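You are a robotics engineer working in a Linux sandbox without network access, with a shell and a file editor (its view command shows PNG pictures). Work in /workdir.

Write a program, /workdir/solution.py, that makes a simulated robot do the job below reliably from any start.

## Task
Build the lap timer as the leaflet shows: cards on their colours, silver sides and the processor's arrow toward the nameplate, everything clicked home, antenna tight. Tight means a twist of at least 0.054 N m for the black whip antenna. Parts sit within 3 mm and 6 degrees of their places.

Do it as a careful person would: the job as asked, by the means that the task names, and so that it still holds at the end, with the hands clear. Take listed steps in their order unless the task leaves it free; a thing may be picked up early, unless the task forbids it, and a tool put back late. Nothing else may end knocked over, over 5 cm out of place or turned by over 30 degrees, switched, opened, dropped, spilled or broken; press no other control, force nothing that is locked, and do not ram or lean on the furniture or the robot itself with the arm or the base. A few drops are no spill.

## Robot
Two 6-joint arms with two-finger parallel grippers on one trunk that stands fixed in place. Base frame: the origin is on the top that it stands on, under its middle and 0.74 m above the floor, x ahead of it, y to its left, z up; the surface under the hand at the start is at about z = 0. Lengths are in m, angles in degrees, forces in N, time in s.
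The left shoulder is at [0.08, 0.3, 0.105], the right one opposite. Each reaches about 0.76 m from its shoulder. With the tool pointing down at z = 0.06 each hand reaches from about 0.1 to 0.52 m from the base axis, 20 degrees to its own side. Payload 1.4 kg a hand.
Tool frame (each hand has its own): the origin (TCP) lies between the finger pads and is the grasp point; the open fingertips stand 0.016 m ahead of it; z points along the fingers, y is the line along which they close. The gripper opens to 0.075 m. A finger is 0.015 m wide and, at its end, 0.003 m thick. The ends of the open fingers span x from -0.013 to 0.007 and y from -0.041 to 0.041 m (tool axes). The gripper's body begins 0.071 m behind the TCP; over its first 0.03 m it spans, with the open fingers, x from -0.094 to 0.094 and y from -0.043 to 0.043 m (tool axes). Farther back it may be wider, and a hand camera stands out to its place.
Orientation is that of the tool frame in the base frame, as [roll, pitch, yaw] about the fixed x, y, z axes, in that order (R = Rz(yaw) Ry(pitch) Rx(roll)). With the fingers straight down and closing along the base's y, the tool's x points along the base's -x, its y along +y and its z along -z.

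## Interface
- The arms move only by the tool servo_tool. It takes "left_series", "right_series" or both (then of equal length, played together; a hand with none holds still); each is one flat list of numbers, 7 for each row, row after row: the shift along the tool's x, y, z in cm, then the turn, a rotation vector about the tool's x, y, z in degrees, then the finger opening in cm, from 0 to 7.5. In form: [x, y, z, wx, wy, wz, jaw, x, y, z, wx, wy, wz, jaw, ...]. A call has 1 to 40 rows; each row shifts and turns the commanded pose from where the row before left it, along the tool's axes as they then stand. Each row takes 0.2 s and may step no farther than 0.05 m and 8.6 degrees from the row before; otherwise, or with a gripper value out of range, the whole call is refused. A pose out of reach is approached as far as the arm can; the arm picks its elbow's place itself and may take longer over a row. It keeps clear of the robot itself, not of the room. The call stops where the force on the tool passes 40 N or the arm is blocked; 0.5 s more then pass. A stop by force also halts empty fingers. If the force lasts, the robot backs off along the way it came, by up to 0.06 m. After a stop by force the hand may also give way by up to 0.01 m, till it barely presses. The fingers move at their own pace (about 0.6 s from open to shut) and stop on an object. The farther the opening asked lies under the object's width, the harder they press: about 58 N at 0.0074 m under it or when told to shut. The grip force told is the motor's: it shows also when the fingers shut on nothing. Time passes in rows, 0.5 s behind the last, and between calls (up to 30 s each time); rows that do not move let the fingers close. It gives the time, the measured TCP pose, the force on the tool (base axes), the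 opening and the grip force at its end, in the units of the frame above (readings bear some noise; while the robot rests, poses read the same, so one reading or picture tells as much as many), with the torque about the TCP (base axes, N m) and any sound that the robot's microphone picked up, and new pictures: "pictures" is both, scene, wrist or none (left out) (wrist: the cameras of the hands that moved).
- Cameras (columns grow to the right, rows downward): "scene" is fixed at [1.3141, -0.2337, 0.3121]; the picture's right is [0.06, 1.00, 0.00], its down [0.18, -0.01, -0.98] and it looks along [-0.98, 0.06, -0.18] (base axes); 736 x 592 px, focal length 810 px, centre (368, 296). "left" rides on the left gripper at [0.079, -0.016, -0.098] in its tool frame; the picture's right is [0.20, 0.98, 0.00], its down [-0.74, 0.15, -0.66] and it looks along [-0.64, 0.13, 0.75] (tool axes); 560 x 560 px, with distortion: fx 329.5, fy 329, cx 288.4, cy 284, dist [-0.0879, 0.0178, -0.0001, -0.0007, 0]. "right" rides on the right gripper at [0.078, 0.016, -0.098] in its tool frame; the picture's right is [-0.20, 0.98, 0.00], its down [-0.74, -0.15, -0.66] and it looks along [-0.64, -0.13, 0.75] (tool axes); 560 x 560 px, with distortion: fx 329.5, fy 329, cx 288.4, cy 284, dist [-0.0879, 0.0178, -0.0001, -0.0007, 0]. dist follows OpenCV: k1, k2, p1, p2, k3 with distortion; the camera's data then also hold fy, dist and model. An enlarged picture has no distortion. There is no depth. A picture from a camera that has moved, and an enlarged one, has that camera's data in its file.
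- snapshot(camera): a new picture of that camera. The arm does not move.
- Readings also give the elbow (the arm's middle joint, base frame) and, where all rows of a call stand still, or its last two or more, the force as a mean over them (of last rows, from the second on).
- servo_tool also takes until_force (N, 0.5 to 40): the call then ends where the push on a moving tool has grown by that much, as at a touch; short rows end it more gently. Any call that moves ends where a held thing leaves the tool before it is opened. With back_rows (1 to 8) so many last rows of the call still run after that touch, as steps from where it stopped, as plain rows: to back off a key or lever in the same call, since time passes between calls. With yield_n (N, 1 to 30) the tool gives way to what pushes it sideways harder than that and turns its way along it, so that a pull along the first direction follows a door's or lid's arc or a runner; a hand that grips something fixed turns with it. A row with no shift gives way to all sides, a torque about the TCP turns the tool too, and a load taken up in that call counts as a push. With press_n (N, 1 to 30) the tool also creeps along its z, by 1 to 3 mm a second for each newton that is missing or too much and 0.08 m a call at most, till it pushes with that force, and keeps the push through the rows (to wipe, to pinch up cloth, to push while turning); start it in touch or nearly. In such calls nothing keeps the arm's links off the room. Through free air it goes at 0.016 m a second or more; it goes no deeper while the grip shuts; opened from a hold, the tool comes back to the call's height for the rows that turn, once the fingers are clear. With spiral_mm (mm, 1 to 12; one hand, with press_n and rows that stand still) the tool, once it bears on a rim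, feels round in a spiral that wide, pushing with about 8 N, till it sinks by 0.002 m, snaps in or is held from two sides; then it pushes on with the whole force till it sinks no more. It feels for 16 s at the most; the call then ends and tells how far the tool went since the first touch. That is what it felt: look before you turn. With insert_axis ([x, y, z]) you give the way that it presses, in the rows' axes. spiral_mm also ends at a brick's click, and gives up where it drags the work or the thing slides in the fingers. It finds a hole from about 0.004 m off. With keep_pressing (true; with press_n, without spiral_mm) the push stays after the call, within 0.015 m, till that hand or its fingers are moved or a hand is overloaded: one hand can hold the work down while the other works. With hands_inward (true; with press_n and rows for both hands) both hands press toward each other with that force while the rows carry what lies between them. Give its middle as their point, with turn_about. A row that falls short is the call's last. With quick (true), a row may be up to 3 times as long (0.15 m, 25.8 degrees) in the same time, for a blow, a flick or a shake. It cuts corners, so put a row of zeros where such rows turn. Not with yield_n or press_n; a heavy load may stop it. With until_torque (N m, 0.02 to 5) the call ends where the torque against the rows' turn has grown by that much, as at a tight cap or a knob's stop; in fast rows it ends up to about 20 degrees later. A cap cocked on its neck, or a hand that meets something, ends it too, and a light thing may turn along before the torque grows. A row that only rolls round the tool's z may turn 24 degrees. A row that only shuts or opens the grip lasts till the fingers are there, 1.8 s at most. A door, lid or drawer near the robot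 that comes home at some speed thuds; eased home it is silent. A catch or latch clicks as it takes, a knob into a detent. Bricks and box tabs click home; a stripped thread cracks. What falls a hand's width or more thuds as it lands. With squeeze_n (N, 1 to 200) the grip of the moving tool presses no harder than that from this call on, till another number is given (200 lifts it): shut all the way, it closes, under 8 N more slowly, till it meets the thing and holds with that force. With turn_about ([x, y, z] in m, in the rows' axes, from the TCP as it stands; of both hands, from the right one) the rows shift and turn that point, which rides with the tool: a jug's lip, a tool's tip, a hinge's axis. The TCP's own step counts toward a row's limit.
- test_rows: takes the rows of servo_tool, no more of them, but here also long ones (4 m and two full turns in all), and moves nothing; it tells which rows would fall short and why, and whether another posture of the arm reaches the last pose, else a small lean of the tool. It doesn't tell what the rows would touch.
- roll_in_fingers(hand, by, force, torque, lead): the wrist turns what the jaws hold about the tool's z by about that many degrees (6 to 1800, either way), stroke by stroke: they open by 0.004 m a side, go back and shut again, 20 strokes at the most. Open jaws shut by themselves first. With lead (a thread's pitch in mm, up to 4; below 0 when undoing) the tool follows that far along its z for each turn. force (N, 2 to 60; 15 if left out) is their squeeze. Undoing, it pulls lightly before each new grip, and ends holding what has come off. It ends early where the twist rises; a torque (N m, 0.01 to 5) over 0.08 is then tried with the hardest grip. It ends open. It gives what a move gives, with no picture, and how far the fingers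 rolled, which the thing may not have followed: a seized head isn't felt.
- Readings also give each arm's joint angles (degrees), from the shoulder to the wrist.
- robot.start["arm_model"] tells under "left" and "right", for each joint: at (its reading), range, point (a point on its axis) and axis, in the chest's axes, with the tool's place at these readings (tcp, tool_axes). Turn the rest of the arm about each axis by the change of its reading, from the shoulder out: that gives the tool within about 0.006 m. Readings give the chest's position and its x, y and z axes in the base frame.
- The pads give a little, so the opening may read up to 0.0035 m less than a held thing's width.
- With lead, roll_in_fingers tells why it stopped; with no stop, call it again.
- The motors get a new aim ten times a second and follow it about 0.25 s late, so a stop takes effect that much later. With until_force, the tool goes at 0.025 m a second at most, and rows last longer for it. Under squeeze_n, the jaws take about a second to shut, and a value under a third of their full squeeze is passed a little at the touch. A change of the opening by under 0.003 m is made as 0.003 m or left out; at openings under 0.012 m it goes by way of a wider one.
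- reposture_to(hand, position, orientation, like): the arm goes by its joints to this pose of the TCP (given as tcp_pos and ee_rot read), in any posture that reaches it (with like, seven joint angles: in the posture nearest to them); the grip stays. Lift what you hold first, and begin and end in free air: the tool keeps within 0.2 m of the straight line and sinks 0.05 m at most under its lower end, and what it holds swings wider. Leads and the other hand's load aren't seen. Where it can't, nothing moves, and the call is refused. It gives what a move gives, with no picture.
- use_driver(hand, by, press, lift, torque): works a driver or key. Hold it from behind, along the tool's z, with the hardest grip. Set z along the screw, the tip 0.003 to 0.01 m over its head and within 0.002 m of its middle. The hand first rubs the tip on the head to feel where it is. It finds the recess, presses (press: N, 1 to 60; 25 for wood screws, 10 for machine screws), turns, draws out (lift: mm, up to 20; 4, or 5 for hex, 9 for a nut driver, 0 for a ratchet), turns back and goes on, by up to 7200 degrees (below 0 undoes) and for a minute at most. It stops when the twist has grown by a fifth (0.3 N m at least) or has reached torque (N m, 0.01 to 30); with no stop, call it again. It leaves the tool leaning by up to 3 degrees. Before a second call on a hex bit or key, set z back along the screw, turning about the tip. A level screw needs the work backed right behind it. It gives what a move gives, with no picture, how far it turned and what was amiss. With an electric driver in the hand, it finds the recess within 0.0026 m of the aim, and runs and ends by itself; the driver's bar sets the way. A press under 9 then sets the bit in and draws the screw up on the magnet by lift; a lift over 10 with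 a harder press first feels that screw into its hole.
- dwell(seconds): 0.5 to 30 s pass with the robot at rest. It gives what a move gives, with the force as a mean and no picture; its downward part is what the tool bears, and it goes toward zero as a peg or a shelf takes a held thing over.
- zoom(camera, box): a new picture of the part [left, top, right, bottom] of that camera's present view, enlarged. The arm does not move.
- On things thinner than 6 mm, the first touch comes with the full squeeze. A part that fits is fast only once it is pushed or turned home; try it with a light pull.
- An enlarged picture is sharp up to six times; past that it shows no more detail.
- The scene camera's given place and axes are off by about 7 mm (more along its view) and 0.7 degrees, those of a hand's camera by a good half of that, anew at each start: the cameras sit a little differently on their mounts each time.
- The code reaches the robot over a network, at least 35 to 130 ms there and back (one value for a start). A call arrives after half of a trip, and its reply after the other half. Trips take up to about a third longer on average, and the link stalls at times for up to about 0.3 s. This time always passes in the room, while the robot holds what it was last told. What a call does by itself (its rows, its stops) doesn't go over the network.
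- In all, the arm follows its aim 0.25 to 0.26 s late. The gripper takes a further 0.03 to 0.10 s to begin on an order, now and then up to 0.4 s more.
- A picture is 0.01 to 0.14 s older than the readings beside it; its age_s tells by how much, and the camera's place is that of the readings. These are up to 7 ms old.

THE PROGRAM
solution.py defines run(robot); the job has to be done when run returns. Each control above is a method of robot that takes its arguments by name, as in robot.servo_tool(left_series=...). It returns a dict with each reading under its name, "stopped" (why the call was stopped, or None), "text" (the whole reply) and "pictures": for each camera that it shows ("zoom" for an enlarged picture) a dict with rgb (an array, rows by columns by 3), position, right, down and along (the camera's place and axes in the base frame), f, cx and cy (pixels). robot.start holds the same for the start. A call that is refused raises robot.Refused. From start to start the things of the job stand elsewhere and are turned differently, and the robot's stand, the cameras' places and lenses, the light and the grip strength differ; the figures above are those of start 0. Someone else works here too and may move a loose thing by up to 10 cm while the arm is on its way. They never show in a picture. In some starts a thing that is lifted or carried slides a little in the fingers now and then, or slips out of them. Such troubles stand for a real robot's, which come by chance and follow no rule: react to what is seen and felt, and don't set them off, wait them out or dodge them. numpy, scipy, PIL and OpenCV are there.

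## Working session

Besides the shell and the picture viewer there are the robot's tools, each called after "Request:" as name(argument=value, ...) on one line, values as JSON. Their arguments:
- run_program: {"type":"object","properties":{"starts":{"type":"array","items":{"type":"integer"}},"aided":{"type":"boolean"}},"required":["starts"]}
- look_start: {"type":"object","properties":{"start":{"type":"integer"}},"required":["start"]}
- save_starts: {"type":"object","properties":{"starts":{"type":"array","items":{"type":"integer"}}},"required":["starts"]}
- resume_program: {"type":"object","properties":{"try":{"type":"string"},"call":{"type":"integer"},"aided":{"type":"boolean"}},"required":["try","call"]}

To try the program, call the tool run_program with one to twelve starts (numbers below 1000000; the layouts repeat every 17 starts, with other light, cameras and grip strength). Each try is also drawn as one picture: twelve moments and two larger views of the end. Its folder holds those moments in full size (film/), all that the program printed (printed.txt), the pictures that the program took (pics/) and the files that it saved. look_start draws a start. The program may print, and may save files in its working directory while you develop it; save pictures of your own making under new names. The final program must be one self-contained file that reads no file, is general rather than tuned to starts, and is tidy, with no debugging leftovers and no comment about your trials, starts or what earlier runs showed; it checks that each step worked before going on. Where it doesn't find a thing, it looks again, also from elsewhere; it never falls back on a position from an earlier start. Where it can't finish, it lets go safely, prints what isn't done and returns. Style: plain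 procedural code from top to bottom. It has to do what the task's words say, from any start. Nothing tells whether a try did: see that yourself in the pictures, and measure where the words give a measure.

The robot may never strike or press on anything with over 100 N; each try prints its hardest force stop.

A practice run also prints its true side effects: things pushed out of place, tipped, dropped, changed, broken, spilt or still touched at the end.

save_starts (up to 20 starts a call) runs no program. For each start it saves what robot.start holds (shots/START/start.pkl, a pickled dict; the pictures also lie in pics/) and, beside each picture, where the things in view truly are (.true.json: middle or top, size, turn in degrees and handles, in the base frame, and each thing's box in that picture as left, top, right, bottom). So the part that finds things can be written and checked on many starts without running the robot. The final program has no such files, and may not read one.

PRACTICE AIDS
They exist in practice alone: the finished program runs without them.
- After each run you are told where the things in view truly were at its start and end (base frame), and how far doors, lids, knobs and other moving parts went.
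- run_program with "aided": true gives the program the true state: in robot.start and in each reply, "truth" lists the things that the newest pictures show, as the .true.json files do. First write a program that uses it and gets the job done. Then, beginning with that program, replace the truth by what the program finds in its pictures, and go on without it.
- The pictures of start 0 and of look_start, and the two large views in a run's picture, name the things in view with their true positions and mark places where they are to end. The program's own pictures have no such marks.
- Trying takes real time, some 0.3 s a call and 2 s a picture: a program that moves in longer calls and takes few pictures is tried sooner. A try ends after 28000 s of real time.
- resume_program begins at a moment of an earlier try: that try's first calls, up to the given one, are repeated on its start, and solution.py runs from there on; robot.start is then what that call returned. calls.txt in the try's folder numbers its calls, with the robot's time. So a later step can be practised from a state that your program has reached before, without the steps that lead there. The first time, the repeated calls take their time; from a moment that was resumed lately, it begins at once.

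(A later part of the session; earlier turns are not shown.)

```bash
cd /workdir/src; cat c_motion.py d_plan.py
```

```text
# --------------------------------------------------------------------------------------- moving

RISES = np.array([(0, -up - near, near, 0, 0, 0) for up, near in
                  ((0, 0), (6, 0), (13, 0), (24, 0), (4, 12), (13, 12), (6, 28), (20, 28))])


def carried(w):
    return next(iter(riders(w, 'hand')), None)


def send(w, rows, **options):
    """Plays rows; raises where the arm runs into something or the fingers lose what they hold."""
    for first in range(0, len(rows), 40):
        w.reply = w.robot.servo_tool(right_series=np.round(rows[first:first + 40], 4).ravel().tolist(), **options)
        move, w.reading = twist(inv(w.reading) @ read_pose(w.reply)), read_pose(w.reply)
        w.clicked |= 'snap' in w.reply.get('heard', '')
        w.drift = max(w.drift, min(1, w.drift + 4 * norm(move[:3]) + norm(move[3:]) / 60))
        if w.width and w.reply['right_finger_gap'] < 0.35 * w.width:
            name, w.width = carried(w), 0
            if name:
                assign(w, name, 'table', level(pose_of(w, name)))
                w.lost.add(name)
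            raise RuntimeError('the fingers have lost their hold')
        if w.reply['stopped'] and not options:
            raise RuntimeError(w.reply['stopped'])


def rows_along(w, path, step):
    """The rows that take the tool along some true poses, in steps of at most this length."""
    readings, rows = corrected(np.array(path), inv(w.error)), []
    for a, b in zip(readings, readings[1:]):
        move = twist(inv(a) @ b)
        count = 1 + int(max(norm(move[:3]) / step, norm(move[3:]) / min(8.3, 400 * step)))
        marks = [untwist(move * i / count) for i in range(count + 1)]
        rows += [[*twist(inv(c) @ d) * (100, 100, 100, 1, 1, 1), 100 * w.jaw] for c, d in zip(marks, marks[1:])]
    return rows


def line(w, T, step=0.012):
    send(w, rows_along(w, [tool_pose(w), T, T], step))


def stand_still(w, count, **options):
    send(w, [[0, 0, 0, 0, 0, 0, 100 * w.jaw]] * count, **options)


def set_jaw(w, opening):
    w.jaw = min(opening, 0.075)
    stand_still(w, 1)


def arm_balls(w, q):
    """Forearm, hand and load as balls, at the joint angles q."""
    tool = tool_at(q)
    balls = [forearm_balls(q), hand_balls(tool, w.jaw)]
    if carried(w):
        balls.append(placed(tool @ w.local[carried(w)], specks(grid(SHAPES[carried(w)], 0.03))))
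    return np.concatenate(balls, -2)


def travel(w, T):
    """Goes to a pose through free air, rising and drawing in on the way as far as the things around ask."""
    start, goal = joints(tool_pose(w)), joints(T)
    routes = np.array([(start, start + a, goal + b, goal) for a in RISES for b in RISES])
    marks = np.r_[np.arange(0, 1, 1 / 6), np.arange(1, 2, 1 / 18), np.linspace(2, 3, 7)]
    blend = np.maximum(0, 1 - np.abs(marks[:, None] - np.arange(4)))
    balls = arm_balls(w, blend @ routes)
    gaps = np.minimum(clearance(balls, surroundings(w, carried(w)), 0.04), headroom(balls))
    lengths = norm(np.diff(balls[..., :3], axis=1), axis=-1).max(-1)
    toll = 1 + 60 * (1 - gaps / 0.04)**2 + 500 * (gaps < 0.005)
    best = np.argmin((lengths * (toll[:, 1:] + toll[:, :-1])).sum(1))
    if gaps[best, 6:].min() < min(0, gaps[best, 0]) - 4 * MM:
        raise RuntimeError('there is no free way for the hand')
    for a, b in zip(routes[best], routes[best, 1:]):
        if np.abs(b - a).max() > 0.5:
            a = joints(tool_pose(w))
            path = tool_at(np.linspace(a, b, 2 + int(np.abs(b - a).max() / (4 if carried(w) else 6))))
            send(w, rows_along(w, path, 0.03 if carried(w) else 0.045))
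    line(w, T)


def wiggle(w, radius, **options):
    """Leads the tool once round a level circle."""
    circle = np.r_[[(0, 0)], spin(Z, np.arange(0, 360, 52))[:, :2, 0], [(0, 0)]]
    send(w, rows_along(w, shift(*circle.T * radius) @ tool_pose(w), 0.01), **options)


def lower(w, T, radius=0.0):
    """Sinks gently to a pose or onto what is in the way, and takes back the depth that the arm could not follow."""
    line(w, T, 0.003)
    if radius:
        wiggle(w, radius)
    line(w, shift(z=max(0, tool_pose(w)[2, 3] - T[2, 3])) @ tool_pose(w), 0.005)


def let_go(w):
    """Opens the fingers a little and draws them back."""
    w.width = 0
    set_jaw(w, max(w.jaw, w.reply['right_finger_gap'] + 0.014 * (w.jaw == 0)))
    line(w, within_reach(tool_pose(w) @ shift(z=-0.018)), 0.008)
    line(w, within_reach(shift(z=0.012) @ tool_pose(w) @ shift(z=-0.012)))


# ------------------------------------------------------------------------------------ searching

LOOKOUTS = np.array([shift(*SHOULDER[:2]) @ spin(Z, bearing) @ shift(out, 0, up) @ downward(0, lean)
                     for out, up, lean, bearings in ((0.2, 0.18, 14, (-25, 15, 50, 80)), (0.3, 0.27, 33, (70, 40, 10, -25)),
                                                     (0.25, 0.23, 22, (-45, -5, 30, 62)), (0.36, 0.3, 45, (55, 25, -5)),
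                                                     (0.16, 0.16, 3, (-20, 20, 60)))
                     for bearing in bearings])
CELL, MAP_CORNER, MAP_SIZE = 0.005, np.array([-0.1, -0.8]), (220, 260)


def calibrate(w):
    """Finds how the camera sits on the hand, from where it sees the open fingers against the bare table."""
    w.jaw, best, mount = 0.075, 0, w.mount
    for T in LOOKOUTS[[1, 2, 3, 5, 0]]:
        travel(w, T)
        tool, fingers = tool_pose(w), hand_shape(w.reply['right_finger_gap'])
        tips = [SimpleNamespace(points=s.points, planes=s.planes, paint='black') for s in fingers[:4]]
        view = picture(w, apply(tool, corners(tips)), 0.015)
        for depth in np.arange(-21, 22, 3) * MM:
            start, _ = slide(view, shift(*view.camera[:3, 2] * depth) @ tool, tips, view.hand[4:], 0.012)
            seen, quality = fit(view, start, tips, view.hand[4:], start, np.diag([4 * MM] * 3 + [0.3] * 3))
            if quality > best:
                best, mount = quality, inv(seen) @ tool @ w.mount
        if best > 0.68:
            break
    w.mount = mount


def in_sight(w, name):
    seen = middle(name, inv(tool_pose(w) @ w.mount) @ pose_of(w, name))
    across, down = seen[:2] / max(seen[2], 1e-3)
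    return abs(across) < 0.8 and -0.8 < down < min(0.4, abs(across) - 0.15)


def look_around(w):
    """Measures the large things in sight anew, and looks for those that are missing."""
    for name in FLAT[::-1]:
        if name not in w.lost and in_sight(w, name):
            look(w, name, 4 * MM)
    view = picture(w)
    for name in [name for name in SHAPES if name in w.lost]:
        view.camera = tool_pose(w) @ w.mount
        if find(w, name, view):
            w.lost.remove(name)
    return view


def search(w):
    """Looks for what is missing, first from near where it last was, then from everywhere else."""
    if not carried(w):
        w.jaw = 0
    w.error, w.drift = w.usual_error, max(w.drift, 1)
    last = next((pose_of(w, name) for name in w.lost if name in w.carrier), tool_pose(w))
    aims = apply(LOOKOUTS, np.array([(-0.04, 0, 0.19)]))[:, 0]
    for T in LOOKOUTS[np.argsort(norm(aims[:, :2] - last[:2, 3], axis=1))]:
        travel(w, T)
        look_around(w)
        if not w.lost:
            return
    raise LookupError('cannot find the ' + ', the '.join(sorted(w.lost)))


def cells(points):
    return np.clip(np.round((points[..., :2] - MAP_CORNER) / CELL), 0, np.array(MAP_SIZE) - 1).astype(np.int32)


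def room_map(solids, blocked):
    """For each cell of the table, the distance to the nearest solid or blocked cell; negative within them."""
    taken = blocked.astype(np.uint8)
    for s in solids:
        cv2.fillConvexPoly(taken, cv2.convexHull(cells(s.points)[:, ::-1].copy()), 1)
    return CELL * (ndimage.distance_transform_edt(taken == 0) - ndimage.distance_transform_edt(taken))


def room(distances, poses, name):
    """How far a thing at each of these poses keeps from everything in a room map."""
    points = grid(SHAPES[name], 0.025)
    if name == 'base':
        points = points[points[:, 2] == 0]
    index = cells(apply(poses, points))
    return distances[index[..., 0], index[..., 1]].min(-1)


def survey(w):
    """Finds all things, and marks where the table ends or something unknown lies on it."""
    w.jaw, views = 0, []
    for T in LOOKOUTS[:8]:
        travel(w, T)
        views.append(look_around(w))
    w.usual_error = w.error
    if w.lost:
        search(w)
    points = np.c_[np.indices(MAP_SIZE).reshape(2, -1).T * CELL + MAP_CORNER, np.zeros(np.prod(MAP_SIZE))]
    bare = np.zeros(len(points), bool)
    for view in views:
        view.camera = corrected(view.reading, w.error) @ w.mount
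        seen = apply(inv(view.camera), points)
        pixels = project(view, seen)
        inside = np.flatnonzero((seen[:, 2] > 0.05) & ((pixels > 0) & (pixels < len(view.rgb) - 1)).all(1))
        inside = inside[cast(view, backdrop(view, surroundings(w)), pixels[inside])[0] < 0]
        column, row = pixels[inside].astype(int).T
        bare[inside] |= view.maps['light'][row, column] > -0.5
    apart = room_map(surroundings(w), np.zeros(MAP_SIZE)) > 0.02
    w.blocked = ndimage.binary_opening(~bare.reshape(MAP_SIZE) & apart, np.ones((4, 4)))


def inspect(w, name):
    """Measures a thing, after what carries it; raises if it is not there."""
    on_table = w.carrier[name] == 'table'
    if w.carrier[name] in FLAT:
        inspect(w, w.carrier[name])
    if not look(w, name, 5 * MM if on_table else 1.5 * MM) and not look(w, name, 15 * MM if on_table else 6 * MM):
        w.lost.add(name)
        raise RuntimeError(f'the {name} is not where it was')


# ------------------------------------------------------------------------------------- planning

FAIR_EASE = 0.55


def lean_of(T):
    return 180 - slant(T)


def straightness(name, tools):
    """From 0 to 1, how well each grasp serves to put a part in.

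    The wrist is soft, so a push runs along the line from the wrist to the part: that line should be upright.
    """
    if name == 'antenna':  # it is only stood on its stud with this grasp
        return np.interp(lean_of(tools), (10, 54, 58), (1, 0.6, 0))
    return np.interp(lean_of(tools @ spin(Y, 12.5)), (5, 13, 20, 23), (1, 0.85, 0.3, 0))


def rate(w, name, poses, tools, openings, host='table', rise=0.0):
    """Scores from 0 (impossible) to 1 for holding a thing at some poses with some grasps, and raising it from there."""
    T = poses @ tools
    reading = corrected(T, inv(w.error))
    score = np.clip(np.minimum(slack(reading) - 4, slack(shift(z=rise) @ reading)) / 8, 0, 1) * (lean_of(T) < 75)
    viable = score > 0
    openings = np.broadcast_to(np.minimum(openings, 0.075), score.shape)[viable]
    approach = [T[viable] @ shift(z=-back) for back in (0, 0.02, 0.045)]
    balls = np.concatenate([forearm_balls(joints(approach[-1])), *(hand_balls(at, openings) for at in approach)], -2)
    near = np.minimum(headroom(balls), clearance(balls, surroundings(w, name), 0.005))
    far = clearance(balls, surroundings(w, name, host), 0.02)
    score[viable] *= np.clip(np.minimum((near - 0.5 * MM) / 0.004, far / 0.02), 0, 1)
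    return score * (1 - lean_of(T) / 150)


def varied(w, scores):
    """Shuffles scores the more, the more often the present part has given trouble, so that other ways get tried."""
    return scores * w.random.uniform(size=scores.shape[-1])**(max(0, w.troubles - 1) / 4)


def fits_around(w, name, tools, openings):
    """Which grasps keep the open fingers clear of the thing itself."""
    return clearance(hand_balls(tools, np.minimum(openings, 0.075)), assembly(w, name), 0.005) > MM


def taking_scores(w, name):
    """How well each grasp takes a part from where it is."""
    p = PARTS[name]
    return (rate(w, name, pose_of(w, name), p.grasps, p.widths + p.spare, w.carrier[name], 0.012)
            * fits_around(w, name, p.grasps, p.widths + p.spare) * p.merits)


def seating_scores(w, name, tools, widths):
    """How well each grasp puts a part into the base, for each way in which it may sit there."""
    p = PARTS[name]
    seats = (pose_of(w, 'base') @ p.seats)[:, None]
    scores = rate(w, name, seats, tools, widths + 0.014, 'base', 0.045 if name == 'cover' else 0.015)
    return scores * straightness(name, tools)


def loose_parts(w):
    return [name for name in riders(w, 'table') if name in PARTS]


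def stops(w, name):
    """Free places on the table where a part could be set down for a new grip, and how roomy each is."""
    count, rests = 6000, PARTS[name].rests
    out = w.random.uniform(0.2, 0.6, count)
    poses = (shift(*SHOULDER[:2]) @ spin(Z, w.random.uniform(-40, 70, count)) @ shift(out)
             @ spin(Z, w.random.uniform(0, 360, count)) @ rests[w.random.integers(len(rests), size=count)])
    poses = grounded(name, poses)
    space = room(room_map(surroundings(w, name) + w.lane, w.blocked), poses, name)
    scores = np.interp(space, (0.012, 0.05, 0.08), (0, 0.8, 1)) * np.clip(1 - 2 * (out - 0.4), 0, 1)
    for other in set(loose_parts(w)) - {name}:
        scores *= np.interp(norm((poses - pose_of(w, other))[:, :2, 3], axis=1), (0.08, 0.18), (0.3, 1))
    best = np.argsort(-scores, kind='stable')[:200]
    return poses[best], scores[best]


def plan_move(w, name, to_base):
    """Chooses a grasp on a part, and where to take it: into the base, or to a stop on the way there.

    Returns the grasp, the part's width in it, the thing that is to carry the part, and its pose on that.
    """
    p = PARTS[name]
    if carried(w):
        tools, widths, merits = np.r_[p.grasps, [inv(w.local[name])]], np.r_[p.widths, w.width], np.r_[p.merits, 0]
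        taking = np.arange(len(tools)) == len(p.grasps)
    else:
        tools, widths, merits, taking = p.grasps, p.widths, p.merits, varied(w, taking_scores(w, name))
    goals, scores = [('base', seat) for seat in p.seats], seating_scores(w, name, tools, widths) * to_base
    if (scores * taking).max() < 0.35 * taking.max():
        poses, space = stops(w, name)
        goals += [('table', T) for T in poses]
        at_stop = rate(w, name, poses[:, None], tools, widths + p.spare, rise=0.012) * space[:, None]
        if name in STANDS:
            stand, x, z = STANDS[name]
            slots = shift(x * MM, 0, z * MM) @ spin(Z, (0, 180))
            goals += [(stand, T) for T in slots]
            at_stop = np.r_[at_stop, rate(w, name, pose_of(w, stand) @ slots[:, None], tools, widths + p.spare, stand, 0.015)]
        regrip = at_stop * fits_around(w, name, tools, widths + p.spare) * merits
        worth = np.maximum(scores.max(0), 0.01 * straightness(name, tools))
        for _ in range(3):
            onward = at_stop * 0.5 * (regrip * worth).max(1, keepdims=True)
            worth = np.maximum(worth, onward.max(0))
        scores = np.r_[scores, onward]
    goal, grasp = np.unravel_index(np.argmax(scores * taking), scores.shape)
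    if not scores[goal, grasp] * taking[grasp] > 0:
        raise RuntimeError(f'no way to move the {name}')
    return tools[grasp], widths[grasp], *goals[goal]


def screwing_poses(base):
    """The tool's poses along one stroke that turns the antenna."""
    hold = base @ PARTS['antenna'].seats[0] @ shift(z=0.067)
    return shift(*hold[:3, 3]) @ downward(polar(hold)[1]) @ spin(Z, np.arange(-96, 97, 8))


def without(w, *names):
    """A copy of what is known, to try things out in, with some parts left out."""
    carrier = {name: carrier for name, carrier in w.carrier.items() if name not in names}
    return SimpleNamespace(**{**vars(w), 'carrier': carrier, 'local': dict(w.local)})


def hindrance(w, name):
    """The loose part that keeps the hand from taking this one, if there is any."""
    score = taking_scores(w, name).max()
    for other in loose_parts(w):
        if other != name and score < 0.3 and taking_scores(without(w, other), name).max() > 2 * score + 0.1:
            return other
    return None


def offers(w, names):
    """For the parts to be put in, the scores of the grasps by which they can be taken off their stands."""
    trial, taking = without(w, *loose_parts(w), carried(w)), {}
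    for name in names:
        taking[name] = np.zeros(len(PARTS[name].grasps))
        if w.carrier[name] in ('card stand', 'parts stand'):
            taking[name] = taking_scores(trial, name) * np.maximum(0, 1 - lean_of(PARTS[name].grasps) / 60)
            del trial.carrier[name]
    return taking


def ease_of_work(w, taking, base):
    """From 0 to 1, how well the hardest of the parts on offer could be put in with the base at this pose."""
    trial, ease = without(w, *loose_parts(w), carried(w)), 1
    trial.local['base'] = base
    for name in taking:
        p = PARTS[name]
        scores = seating_scores(trial, name, p.grasps, p.widths).max(0)
        trial.carrier[name], trial.local[name] = 'base', p.seats[0]
        ease = min(ease, scores.max())
        if taking[name].max() > 0:
            ease = min(ease, (scores * taking[name]).max() / taking[name].max())
        if name == 'antenna':
            ease = min(ease, rate(trial, name, np.eye(4), screwing_poses(base), 0.04, 'base').min())
        if ease < 0.1:
            break
    return ease


def plan_slide(w, names):
    """The cheapest way for the base over the table to a place where the parts named can be put in."""
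    start = pose_of(w, 'base')
    shape = (41, 41, 24)
    i, j, k = np.indices(shape).reshape(3, -1)
    first = np.ravel_multi_index((28, 24, 0), shape)
    poses = shift(0.02 * (i - i[first]), 0.02 * (j - j[first])) @ start @ spin(Z, 15 * k)
    firm = room(room_map(surroundings(w, 'base', *loose_parts(w)), w.blocked), poses, 'base')
    toll = 1 + 30 * np.clip(1 - firm / 0.035, 0, 1)**2 + 1000 * (firm < 0.008) + 200 * np.maximum(0, polar(poses)[0] - 0.52)
    for name in loose_parts(w):
        toll += 8 * (room(room_map(moved(pose_of(w, name), SHAPES[name]), np.zeros(MAP_SIZE)), poses, 'base') < 0.025)
    graph = sparse.csr_matrix((len(poses), len(poses)))
    for di, dj, dk in ((1, 0, 0), (0, 1, 0), (1, 1, 0), (1, -1, 0), (0, 0, 1)):
        here = np.flatnonzero((i + di < shape[0]) & (j + dj < shape[1]) & (j + dj >= 0))
        there = np.ravel_multi_index((i[here] + di, j[here] + dj, k[here] + dk), shape, mode='wrap')
        graph += sparse.csr_matrix((0.01 * norm([di, dj, 1.5 * dk]) * (toll[here] + toll[there]), (here, there)), graph.shape)
    cost, previous = dijkstra(graph, directed=False, indices=first, return_predecessors=True)
    cost += 0.05 * toll
    for name in names:
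        out, bearing = polar(poses @ PARTS[name].seats[0])
        cost += np.where((out > 0.2) & (out < (0.35 if name in ('cover', 'antenna') else 0.39)) & (bearing > -35), 0, np.inf)
    taking, node, least = offers(w, names), None, np.inf
    for candidate in np.argsort(cost)[:300]:
        if cost[candidate] >= least:
            break
        ease = ease_of_work(w, taking, poses[candidate])
        total = cost[candidate] + 3 * max(0, 0.85 - ease) + 10 * max(0, 0.5 - ease)
        if ease > 0.1 and total < least:
            node, least, w.ease = candidate, total, min(ease, FAIR_EASE)
    if node is None:
        w.ease = 0
        raise RuntimeError('no place for the base within reach')
    nodes = [node]
    while nodes[-1] != first:
        nodes.append(previous[nodes[-1]])
    return poses[nodes[::-1]]


def slide_merits(w, path):
    """The merit of each grasp on the base for sliding it up to each pose of a path."""
    pinches = specks((BASE_GRASPS @ shift(z=0.012))[:, :3, 3])
    usable = clearance(pinches[:, None], assembly(w, 'base'), 0.01) < MM
    usable &= fits_around(w, 'base', BASE_GRASPS, BASE_WIDTHS + 0.016)
    scores = np.minimum.accumulate(rate(w, 'base', path[:, None], BASE_GRASPS, BASE_WIDTHS + 0.016) * usable)
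    return np.arange(len(path))[:, None] * scores**0.7 * BASE_MERITS * (1 - 4 * norm(pinches[:, :2], axis=1))
```

```bash
cd /workdir/src; cat e_steps.py
```

```text
# ---------------------------------------------------------------------------------------- steps

def around(T, radius):
    """The corners of a level square about a pose."""
    return T[:3, 3] + radius * np.array(list(product((-1, 1), (-1, 1), (0,))))


def close_in(w, name, grasp, width, focus=None):
    """Centres the open fingers on a thing by sight, and shuts them."""
    lag = np.zeros(3)
    for lenience in np.linspace(1, 2.5, 7):
        line(w, pose_of(w, name) @ grasp, 0.008)
        lag += (pose_of(w, name) @ grasp - tool_pose(w))[:3, 3]
        if norm(lag) > 0.016:
            raise RuntimeError(f'something keeps the fingers from the {name}')
        if not look(w, name, focus=focus):
            inspect(w, name)
        miss = np.abs(twist(inv(pose_of(w, name) @ grasp) @ tool_pose(w)))
        if (miss < lenience * np.array([1.5 * MM, 0.8 * MM, 1.5 * MM, 2, 2, 2])).all():
            break
    else:
        raise RuntimeError(f'cannot centre the fingers on the {name}')
    set_jaw(w, 0)
    if not width - 0.004 < w.reply['right_finger_gap'] < width + 0.003:
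        raise RuntimeError(f'the fingers have not closed on the {name} as they should')
    w.width = width


def grip(w, name, grasp, width, spare):
    w.jaw = min(width + spare, 0.075)
    travel(w, within_reach(pose_of(w, name) @ grasp @ shift(z=-0.045)))
    inspect(w, name)
    if not rate(w, name, pose_of(w, name), grasp[None], w.jaw, w.carrier[name])[0] > 0:
        raise RuntimeError(f'the {name} needs another grasp')
    line(w, within_reach(pose_of(w, name) @ grasp @ shift(z=-0.022)))
    focus = around(grasp @ shift(z=0.012), 0.04) if name == 'base' else None
    if not look(w, name, focus=focus):
        inspect(w, name)
    close_in(w, name, grasp, width, focus)


def measure_load(w):
    """Measures how the carried part sits in the fingers."""
    if not any(look(w, carried(w), doubt) for doubt in (1.5 * MM, 5 * MM, 12 * MM)):
        raise RuntimeError(f'cannot see how the {carried(w)} sits in the fingers')


def lift(w, name):
    T = pose_of(w, name)
    assign(w, name, 'hand', T)
    line(w, within_reach(shift(z=0.016) @ tool_pose(w)), 0.004)
    line(w, within_reach(shift(z=0.04 if name == 'cover' and T[2, 3] > 0.01 else 0.015) @ tool_pose(w)), 0.008)
    measure_load(w)


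def press_home(w, name):
    """Pushes the carried part into its socket, harder and harder and at last with a wiggle, until it clicks."""
    down = (-tool_pose(w)[2, :3]).round(3).tolist()
    for force, radius in ((4, 0), (10, 0), (16, 0), (22, 0), (26, 2), (29, 3), (30, 4), (30, 4)):
        if not w.clicked and not w.reply['stopped']:
            wiggle(w, radius * MM, press_n=force, insert_axis=down)
    stand_still(w, 8, press_n=1, insert_axis=down)
    if not w.clicked:
        raise RuntimeError(f'the {name} has not clicked')
    w.fast.add(name)


def put(w, name, host, seat):
    """Sets the carried part down on the table or on a stand, or puts it into the base."""
    def hand_for(height):
        return shift(z=height) @ pose_of(w, host) @ seat @ inv(w.local[name])

    def offset():
        sight = np.r_[apply(pose_of(w, host), around(seat, 0.09 if name == 'cover' else 0.04)),
                      apply(pose_of(w, name), corners(SHAPES[name]))]
        view = picture(w, sight, 0.005)
        if not measure(w, view, host, 1 * MM):
            inspect(w, host)
        if not measure(w, view, name, 1.5 * MM):
            measure_load(w)
        return np.abs(twist(inv(pose_of(w, host) @ seat) @ pose_of(w, name)))

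    travel(w, within_reach(hand_for(0.03 if host == 'table' else 0.057)))
    if host == 'table':
        measure_load(w)
        line(w, hand_for(0.01), 0.006)
        lower(w, hand_for(-0.008))
    else:
        inspect(w, host)
        measure_load(w)
        if slack(hand_for(0)) < 2:
            raise RuntimeError(f'the {name} cannot go in with this grasp')
        entry = PARTS[name].entry + 0.003 * (host != 'base')
        heights = (0.035, *(entry + np.array([10, 5, 4, 3, 3, 3, 3, 3, 3, 3]) * MM))
        for height, lenience in zip(heights, np.linspace(0.6, 2.6, len(heights))):
            line(w, within_reach(hand_for(height)), 0.008)
            miss = offset()
            if miss[:2].max() < lenience * 0.5 * MM and miss[Z] < entry + 0.006 and miss[3:].max() < lenience * 1.3:
                break
        else:
            raise RuntimeError(f'cannot line the {name} up')
        if host == 'base' and name != 'antenna':
            w.clicked = False
            line(w, hand_for(entry - 0.004), 0.003)
            if not w.clicked and offset()[:2].max() > 3 * MM:
                raise RuntimeError(f'the {name} has missed the mouth of its socket')
            press_home(w, name)
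        else:
            for radius in (0, 3 * MM):
                lower(w, hand_for(-0.001 if host == 'base' else -0.003), radius)
                if offset()[Z] < 0.65 * PARTS[name].entry:
                    break
            else:
                raise RuntimeError(f'the {name} has not gone in')
    w.carrier[name], w.local[name] = host, seat
    let_go(w)
    if name not in w.fast:
        inspect(w, name)


def pull_cover(w):
    """Draws the cover nearer with the shut fingertips on its top, where it is too far off for a grip."""
    def touch():
        cover = pose_of(w, 'cover')
        outward = shift(*cover[:2, 3], 0.051) @ spin(Z, polar(cover)[1])
        options = np.array([outward @ shift(-near) @ downward(0, lean) @ spin(Z, roll) @ shift(z=-0.016)
                            for near in np.arange(0.018, 0.06, 0.004) for lean in range(56, 75, 3) for roll in (90, -90)])
        tips = apply(inv(cover) @ options, np.array([(0, 0, 0.016)]))[:, 0]
        balls = hand_balls(shift(z=0.007) @ options, 0)
        free = (np.abs(tips[:, :2]) < (0.068, 0.037)).all(1) & (np.abs(tips[:, :2]) > (0.039, 0.018)).any(1)
        free &= (clearance(balls, surroundings(w), 0.01) > MM) & (headroom(balls) > 0.008)
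        best = np.argmax(np.where(free, np.minimum(slack(options), 6), -90))
        if not free[best] or slack(options[best]) < -11:
            raise RuntimeError('the cover is out of reach')
        return options[best]

    def pressing(T):
        q, tip = joints(T), shift(z=0.016)
        lever = (tool_at(q + 0.01 * np.eye(6)) @ tip - tool_at(q) @ tip)[:, 2, 3] / np.radians(0.01)
        return tool_at(q - np.degrees(4.0 * lever / (80, 80, 80, 8, 8, 8)))

    w.jaw = 0
    travel(w, shift(z=0.025) @ touch() @ shift(z=-0.03))
    inspect(w, 'cover')
    line(w, shift(z=0.014) @ touch())
    inspect(w, 'cover')
    start, out = touch(), polar(pose_of(w, 'cover'))[0]
    line(w, shift(z=0.006) @ start, 0.005)
    inward = spin(Z, polar(start)[1]) @ (-0.06, 0, 0, 0)
    path = shift(*np.linspace((0, 0, 0), inward[:3], 7).T) @ start
    send(w, rows_along(w, [tool_pose(w), *map(pressing, path), path[-1], shift(z=0.03) @ path[-1]], 0.006))
    assign(w, 'cover', 'table', shift(*0.7 * inward[:3]) @ pose_of(w, 'cover'))
    if not look(w, 'cover', 0.02):
        inspect(w, 'cover')
    if polar(pose_of(w, 'cover'))[0] > out - 0.006:
        raise RuntimeError('the cover has not come nearer')


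def move_part(w, name, to_base):
    """Takes a part one stage farther: into the base or, where that is not possible yet, to a better place."""
    if not carried(w):
        if hindrance(w, name):
            name, to_base = hindrance(w, name), False
        steep = lean_of(PARTS[name].grasps) < 62 + 5 * w.troubles
        if name == 'cover' and polar(pose_of(w, name))[0] > 0.58 and taking_scores(w, name)[steep].max() < 0.2:
            pull_cover(w)
            return
        grasp, width, _, _ = plan_move(w, name, to_base)
        grip(w, name, grasp, width, PARTS[name].spare)
        lift(w, name)
    put(w, name, *plan_move(w, name, to_base)[2:])


def slide_base(w, path):
    """Slides the base along as much of a path as one grip on it allows."""
    merit = varied(w, slide_merits(w, path))
    last, best = np.unravel_index(np.argmax(merit), merit.shape)
    if not merit[last, best] > 0:
        raise RuntimeError('no grip on the base lets it be slid')
    grasp = BASE_GRASPS[best]
    grip(w, 'base', grasp, BASE_WIDTHS[best], 0.016)
    if norm((pose_of(w, 'base') - path[0])[:3, 3]) > 0.025:
        raise RuntimeError('the base has been moved')
    hold, gap, commanded = inv(pose_of(w, 'base')) @ tool_pose(w), w.reply['right_finger_gap'], tool_pose(w)
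    try:
        for T in [*path[1:last + 1], path[last]]:
            commanded = commanded @ inv(tool_pose(w)) @ T @ hold
            line(w, T @ hold, 0.008)
            if w.reply['right_finger_gap'] > gap + 0.6 * MM:  # the base is twisting out of the fingers
                break
    finally:
        assign(w, 'base', 'table', level(tool_pose(w) @ inv(hold)))
    send(w, rows_along(w, [commanded, tool_pose(w)], 0.008))
    let_go(w)
    if not look(w, 'base', 0.015):
        inspect(w, 'base')


def bring_base(w, names):
    """One move toward having the base where the hand can work on it from above: clears its way, or slides it."""
    path = plan_slide(w, names)
    if len(path) == 1:
        return
    w.lane = [s for T in path for s in moved(T, [block((0, 0), (210, 100), (0, 15), 'hidden')])]
    if not slide_merits(w, path).max() > 0:
        w.lane += moved(path[0], [cone((0, 0), (280, 280), (0, 15), 'hidden')])
    lane = room_map(w.lane, np.zeros(MAP_SIZE))
    in_way = [name for name in loose_parts(w) if room(lane, pose_of(w, name), name) < 0.012]
    if in_way:
        move_part(w, min(in_way, key=lambda name: polar(pose_of(w, name))[0]), False)
    else:
        slide_base(w, path)


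def from_seat(w, name, seat):
    return np.abs(twist(inv(pose_of(w, 'base') @ seat) @ pose_of(w, name)))


def nearest_seat(w, name):
    return min(PARTS[name].seats, key=lambda seat: norm(from_seat(w, name, seat)[3:]))


def is_seated(w, name, sideways, height, angle):
    """Whether a part is believed to be that near to sitting home."""
    miss = from_seat(w, name, nearest_seat(w, name))
    return norm(miss[:2]) < sideways and miss[Z] < height and miss[3:5 if name == 'antenna' else 6].max() < angle


def sits_home(w, name):
    """Tells by sight whether a part sits in its place."""
    seat = w.local[name] = nearest_seat(w, name)
    inspect(w, 'base')
    home = look(w, name, 1.5 * MM) and is_seated(w, name, 2.5 * MM, 2 * MM, 5)
    w.local[name] = seat
    return home


def confirm(w, name):
    """Makes sure by sight that a part that has clicked is home, if need be from another side."""
    if not sits_home(w, name):
        T = shift(z=0.1) @ pose_of(w, name)
        travel(w, within_reach(shift(*T[:3, 3]) @ downward(polar(T)[1] + w.random.uniform(-100, 100))))
        raise RuntimeError(f'the {name} does not look to be home')


def screw_home(w):
    """Turns the antenna stroke by stroke until it twice refuses to go on."""
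    w.jaw = 0.04
    assign(w, 'antenna', 'base', pose_of(w, 'antenna'))
    travel(w, within_reach(shift(z=0.05) @ screwing_poses(pose_of(w, 'base'))[0]))
    inspect(w, 'antenna')
    w.local['antenna'] = shift(z=1.5 * MM) @ nearest_seat(w, 'antenna')
    sight = np.r_[around(w.local['antenna'], 0.045), apply(w.local['antenna'], corners(SHAPES['antenna']))]
    stalls, error = 0, w.error
    for stroke in range(14):
        base = pose_of(w, 'base')
        close_in(w, 'base', inv(base) @ screwing_poses(base)[0], PARTS['antenna'].widths[0], sight)
        poses = screwing_poses(pose_of(w, 'base'))
        send(w, rows_along(w, tool_pose(w) @ inv(poses[0]) @ poses, 0.03), until_torque=0.15)
        stalls = stalls + 1 if w.reply['stopped'] else 0
        w.width = 0
        set_jaw(w, 0.04)
        if stalls == 2:
            break
        rolled = (heading(poses[0]) - heading(tool_pose(w)) + 20) % 360 - 20
        send(w, rows_along(w, [tool_pose(w), *poses[:max(1, int(rolled / 8))][::-1]], 0.03))
        w.error, w.drift = error, 0.15  # the arm stands as before, so what looks changed now is the base's place
        look(w, 'base', 5 * MM, sight)
    line(w, within_reach(shift(z=0.06) @ tool_pose(w)))
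    if stalls < 2:
        raise RuntimeError('the antenna has not come tight')
    w.fast.add('antenna')


def back_off(w):
    """Gets the hand free after a step has gone wrong."""
    try:
        if tool_pose(w)[2, 3] > 0.15:
            return
        if carried(w):
            line(w, within_reach(shift(z=0.02) @ tool_pose(w)), 0.006)
        else:
            let_go(w)
    except (RuntimeError, w.robot.Refused) as trouble:
        print('while backing off:', trouble)


def install(w, names):
    """Gets the first of the parts named home, one move at a time, as things then stand; tells whether it is."""
    name, w.troubles = names[0], 0
    for _ in range(40):
        w.lane = w.lane if carried(w) else []
        try:
            if w.lost:
                search(w)
            elif carried(w):
                move_part(w, carried(w), carried(w) == name and not w.lane and w.troubles % 3 < 2)
            elif name in w.fast:
                confirm(w, name)
                return True
            elif ease_of_work(w, offers(w, names), pose_of(w, 'base')) < w.ease * (0.4 if riders(w, 'base') else 0.75):
                bring_base(w, names)
            elif name == 'antenna' and is_seated(w, name, 4 * MM, 0.01, 15):
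                screw_home(w)
            else:
                move_part(w, name, True)
        except (RuntimeError, w.robot.Refused) as trouble:
            print(f'{name}: {trouble}')
            back_off(w)
            w.troubles += 1
            if w.troubles == 12:
                break
            if w.troubles % 4 == 0 and not carried(w):
                w.lost |= {name, w.carrier[name]} & set(riders(w, 'table'))
                w.ease = FAIR_EASE
    return False


def withdraw(w):
    """Sets down whatever is still in the fingers and takes the hand away from the work."""
    for attempt in range(5):
        try:
            if carried(w) and attempt < 2:
                move_part(w, carried(w), False)
            elif carried(w):
                send(w, rows_along(w, [tool_pose(w), shift(z=-tool_pose(w)[2, 3]) @ tool_pose(w)], 0.005), until_force=8)
                assign(w, carried(w), 'table', pose_of(w, carried(w)))
                let_go(w)
            travel(w, LOOKOUTS[0])
            return
        except (RuntimeError, w.robot.Refused) as trouble:
            print('while withdrawing:', trouble)
            back_off(w)


def run(robot):
    lens = robot.start['pictures']['right']
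    w = SimpleNamespace(
        robot=robot, reply=robot.start, random=np.random.default_rng(0), lens=lens, white=table_colour(lens['rgb']),
        reading=read_pose(robot.start), first_reading=read_pose(robot.start), clicked=False,
        mount=inv(read_pose(robot.start)) @ camera_pose(lens),  # the camera's pose on the tool
        error=np.eye(4), usual_error=np.eye(4), drift=2.0,  # the error of the arm's readings, and how unsure that is
        jaw=0.075, width=0,  # the opening asked of the fingers, and the width of what they hold
        carrier={name: stand for name, (stand, _, _) in STANDS.items()},  # what each thing rests on
        local={name: shift(x * MM, 0, z * MM) for name, (_, x, z) in STANDS.items()},  # and its pose on that
        lost=set(SHAPES) - set(STANDS), fast=set(), blocked=np.zeros(MAP_SIZE), lane=[], ease=FAIR_EASE, troubles=0)
    remaining = list(PARTS)
    try:
        calibrate(w)
        survey(w)
        while remaining and install(w, remaining):
            print(f'The {remaining.pop(0)} is home.')
    except (LookupError, RuntimeError, robot.Refused) as trouble:
        print(trouble)
    withdraw(w)
    print('Not done: ' + ', '.join(remaining) if remaining else 'The lap timer is built.')
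```

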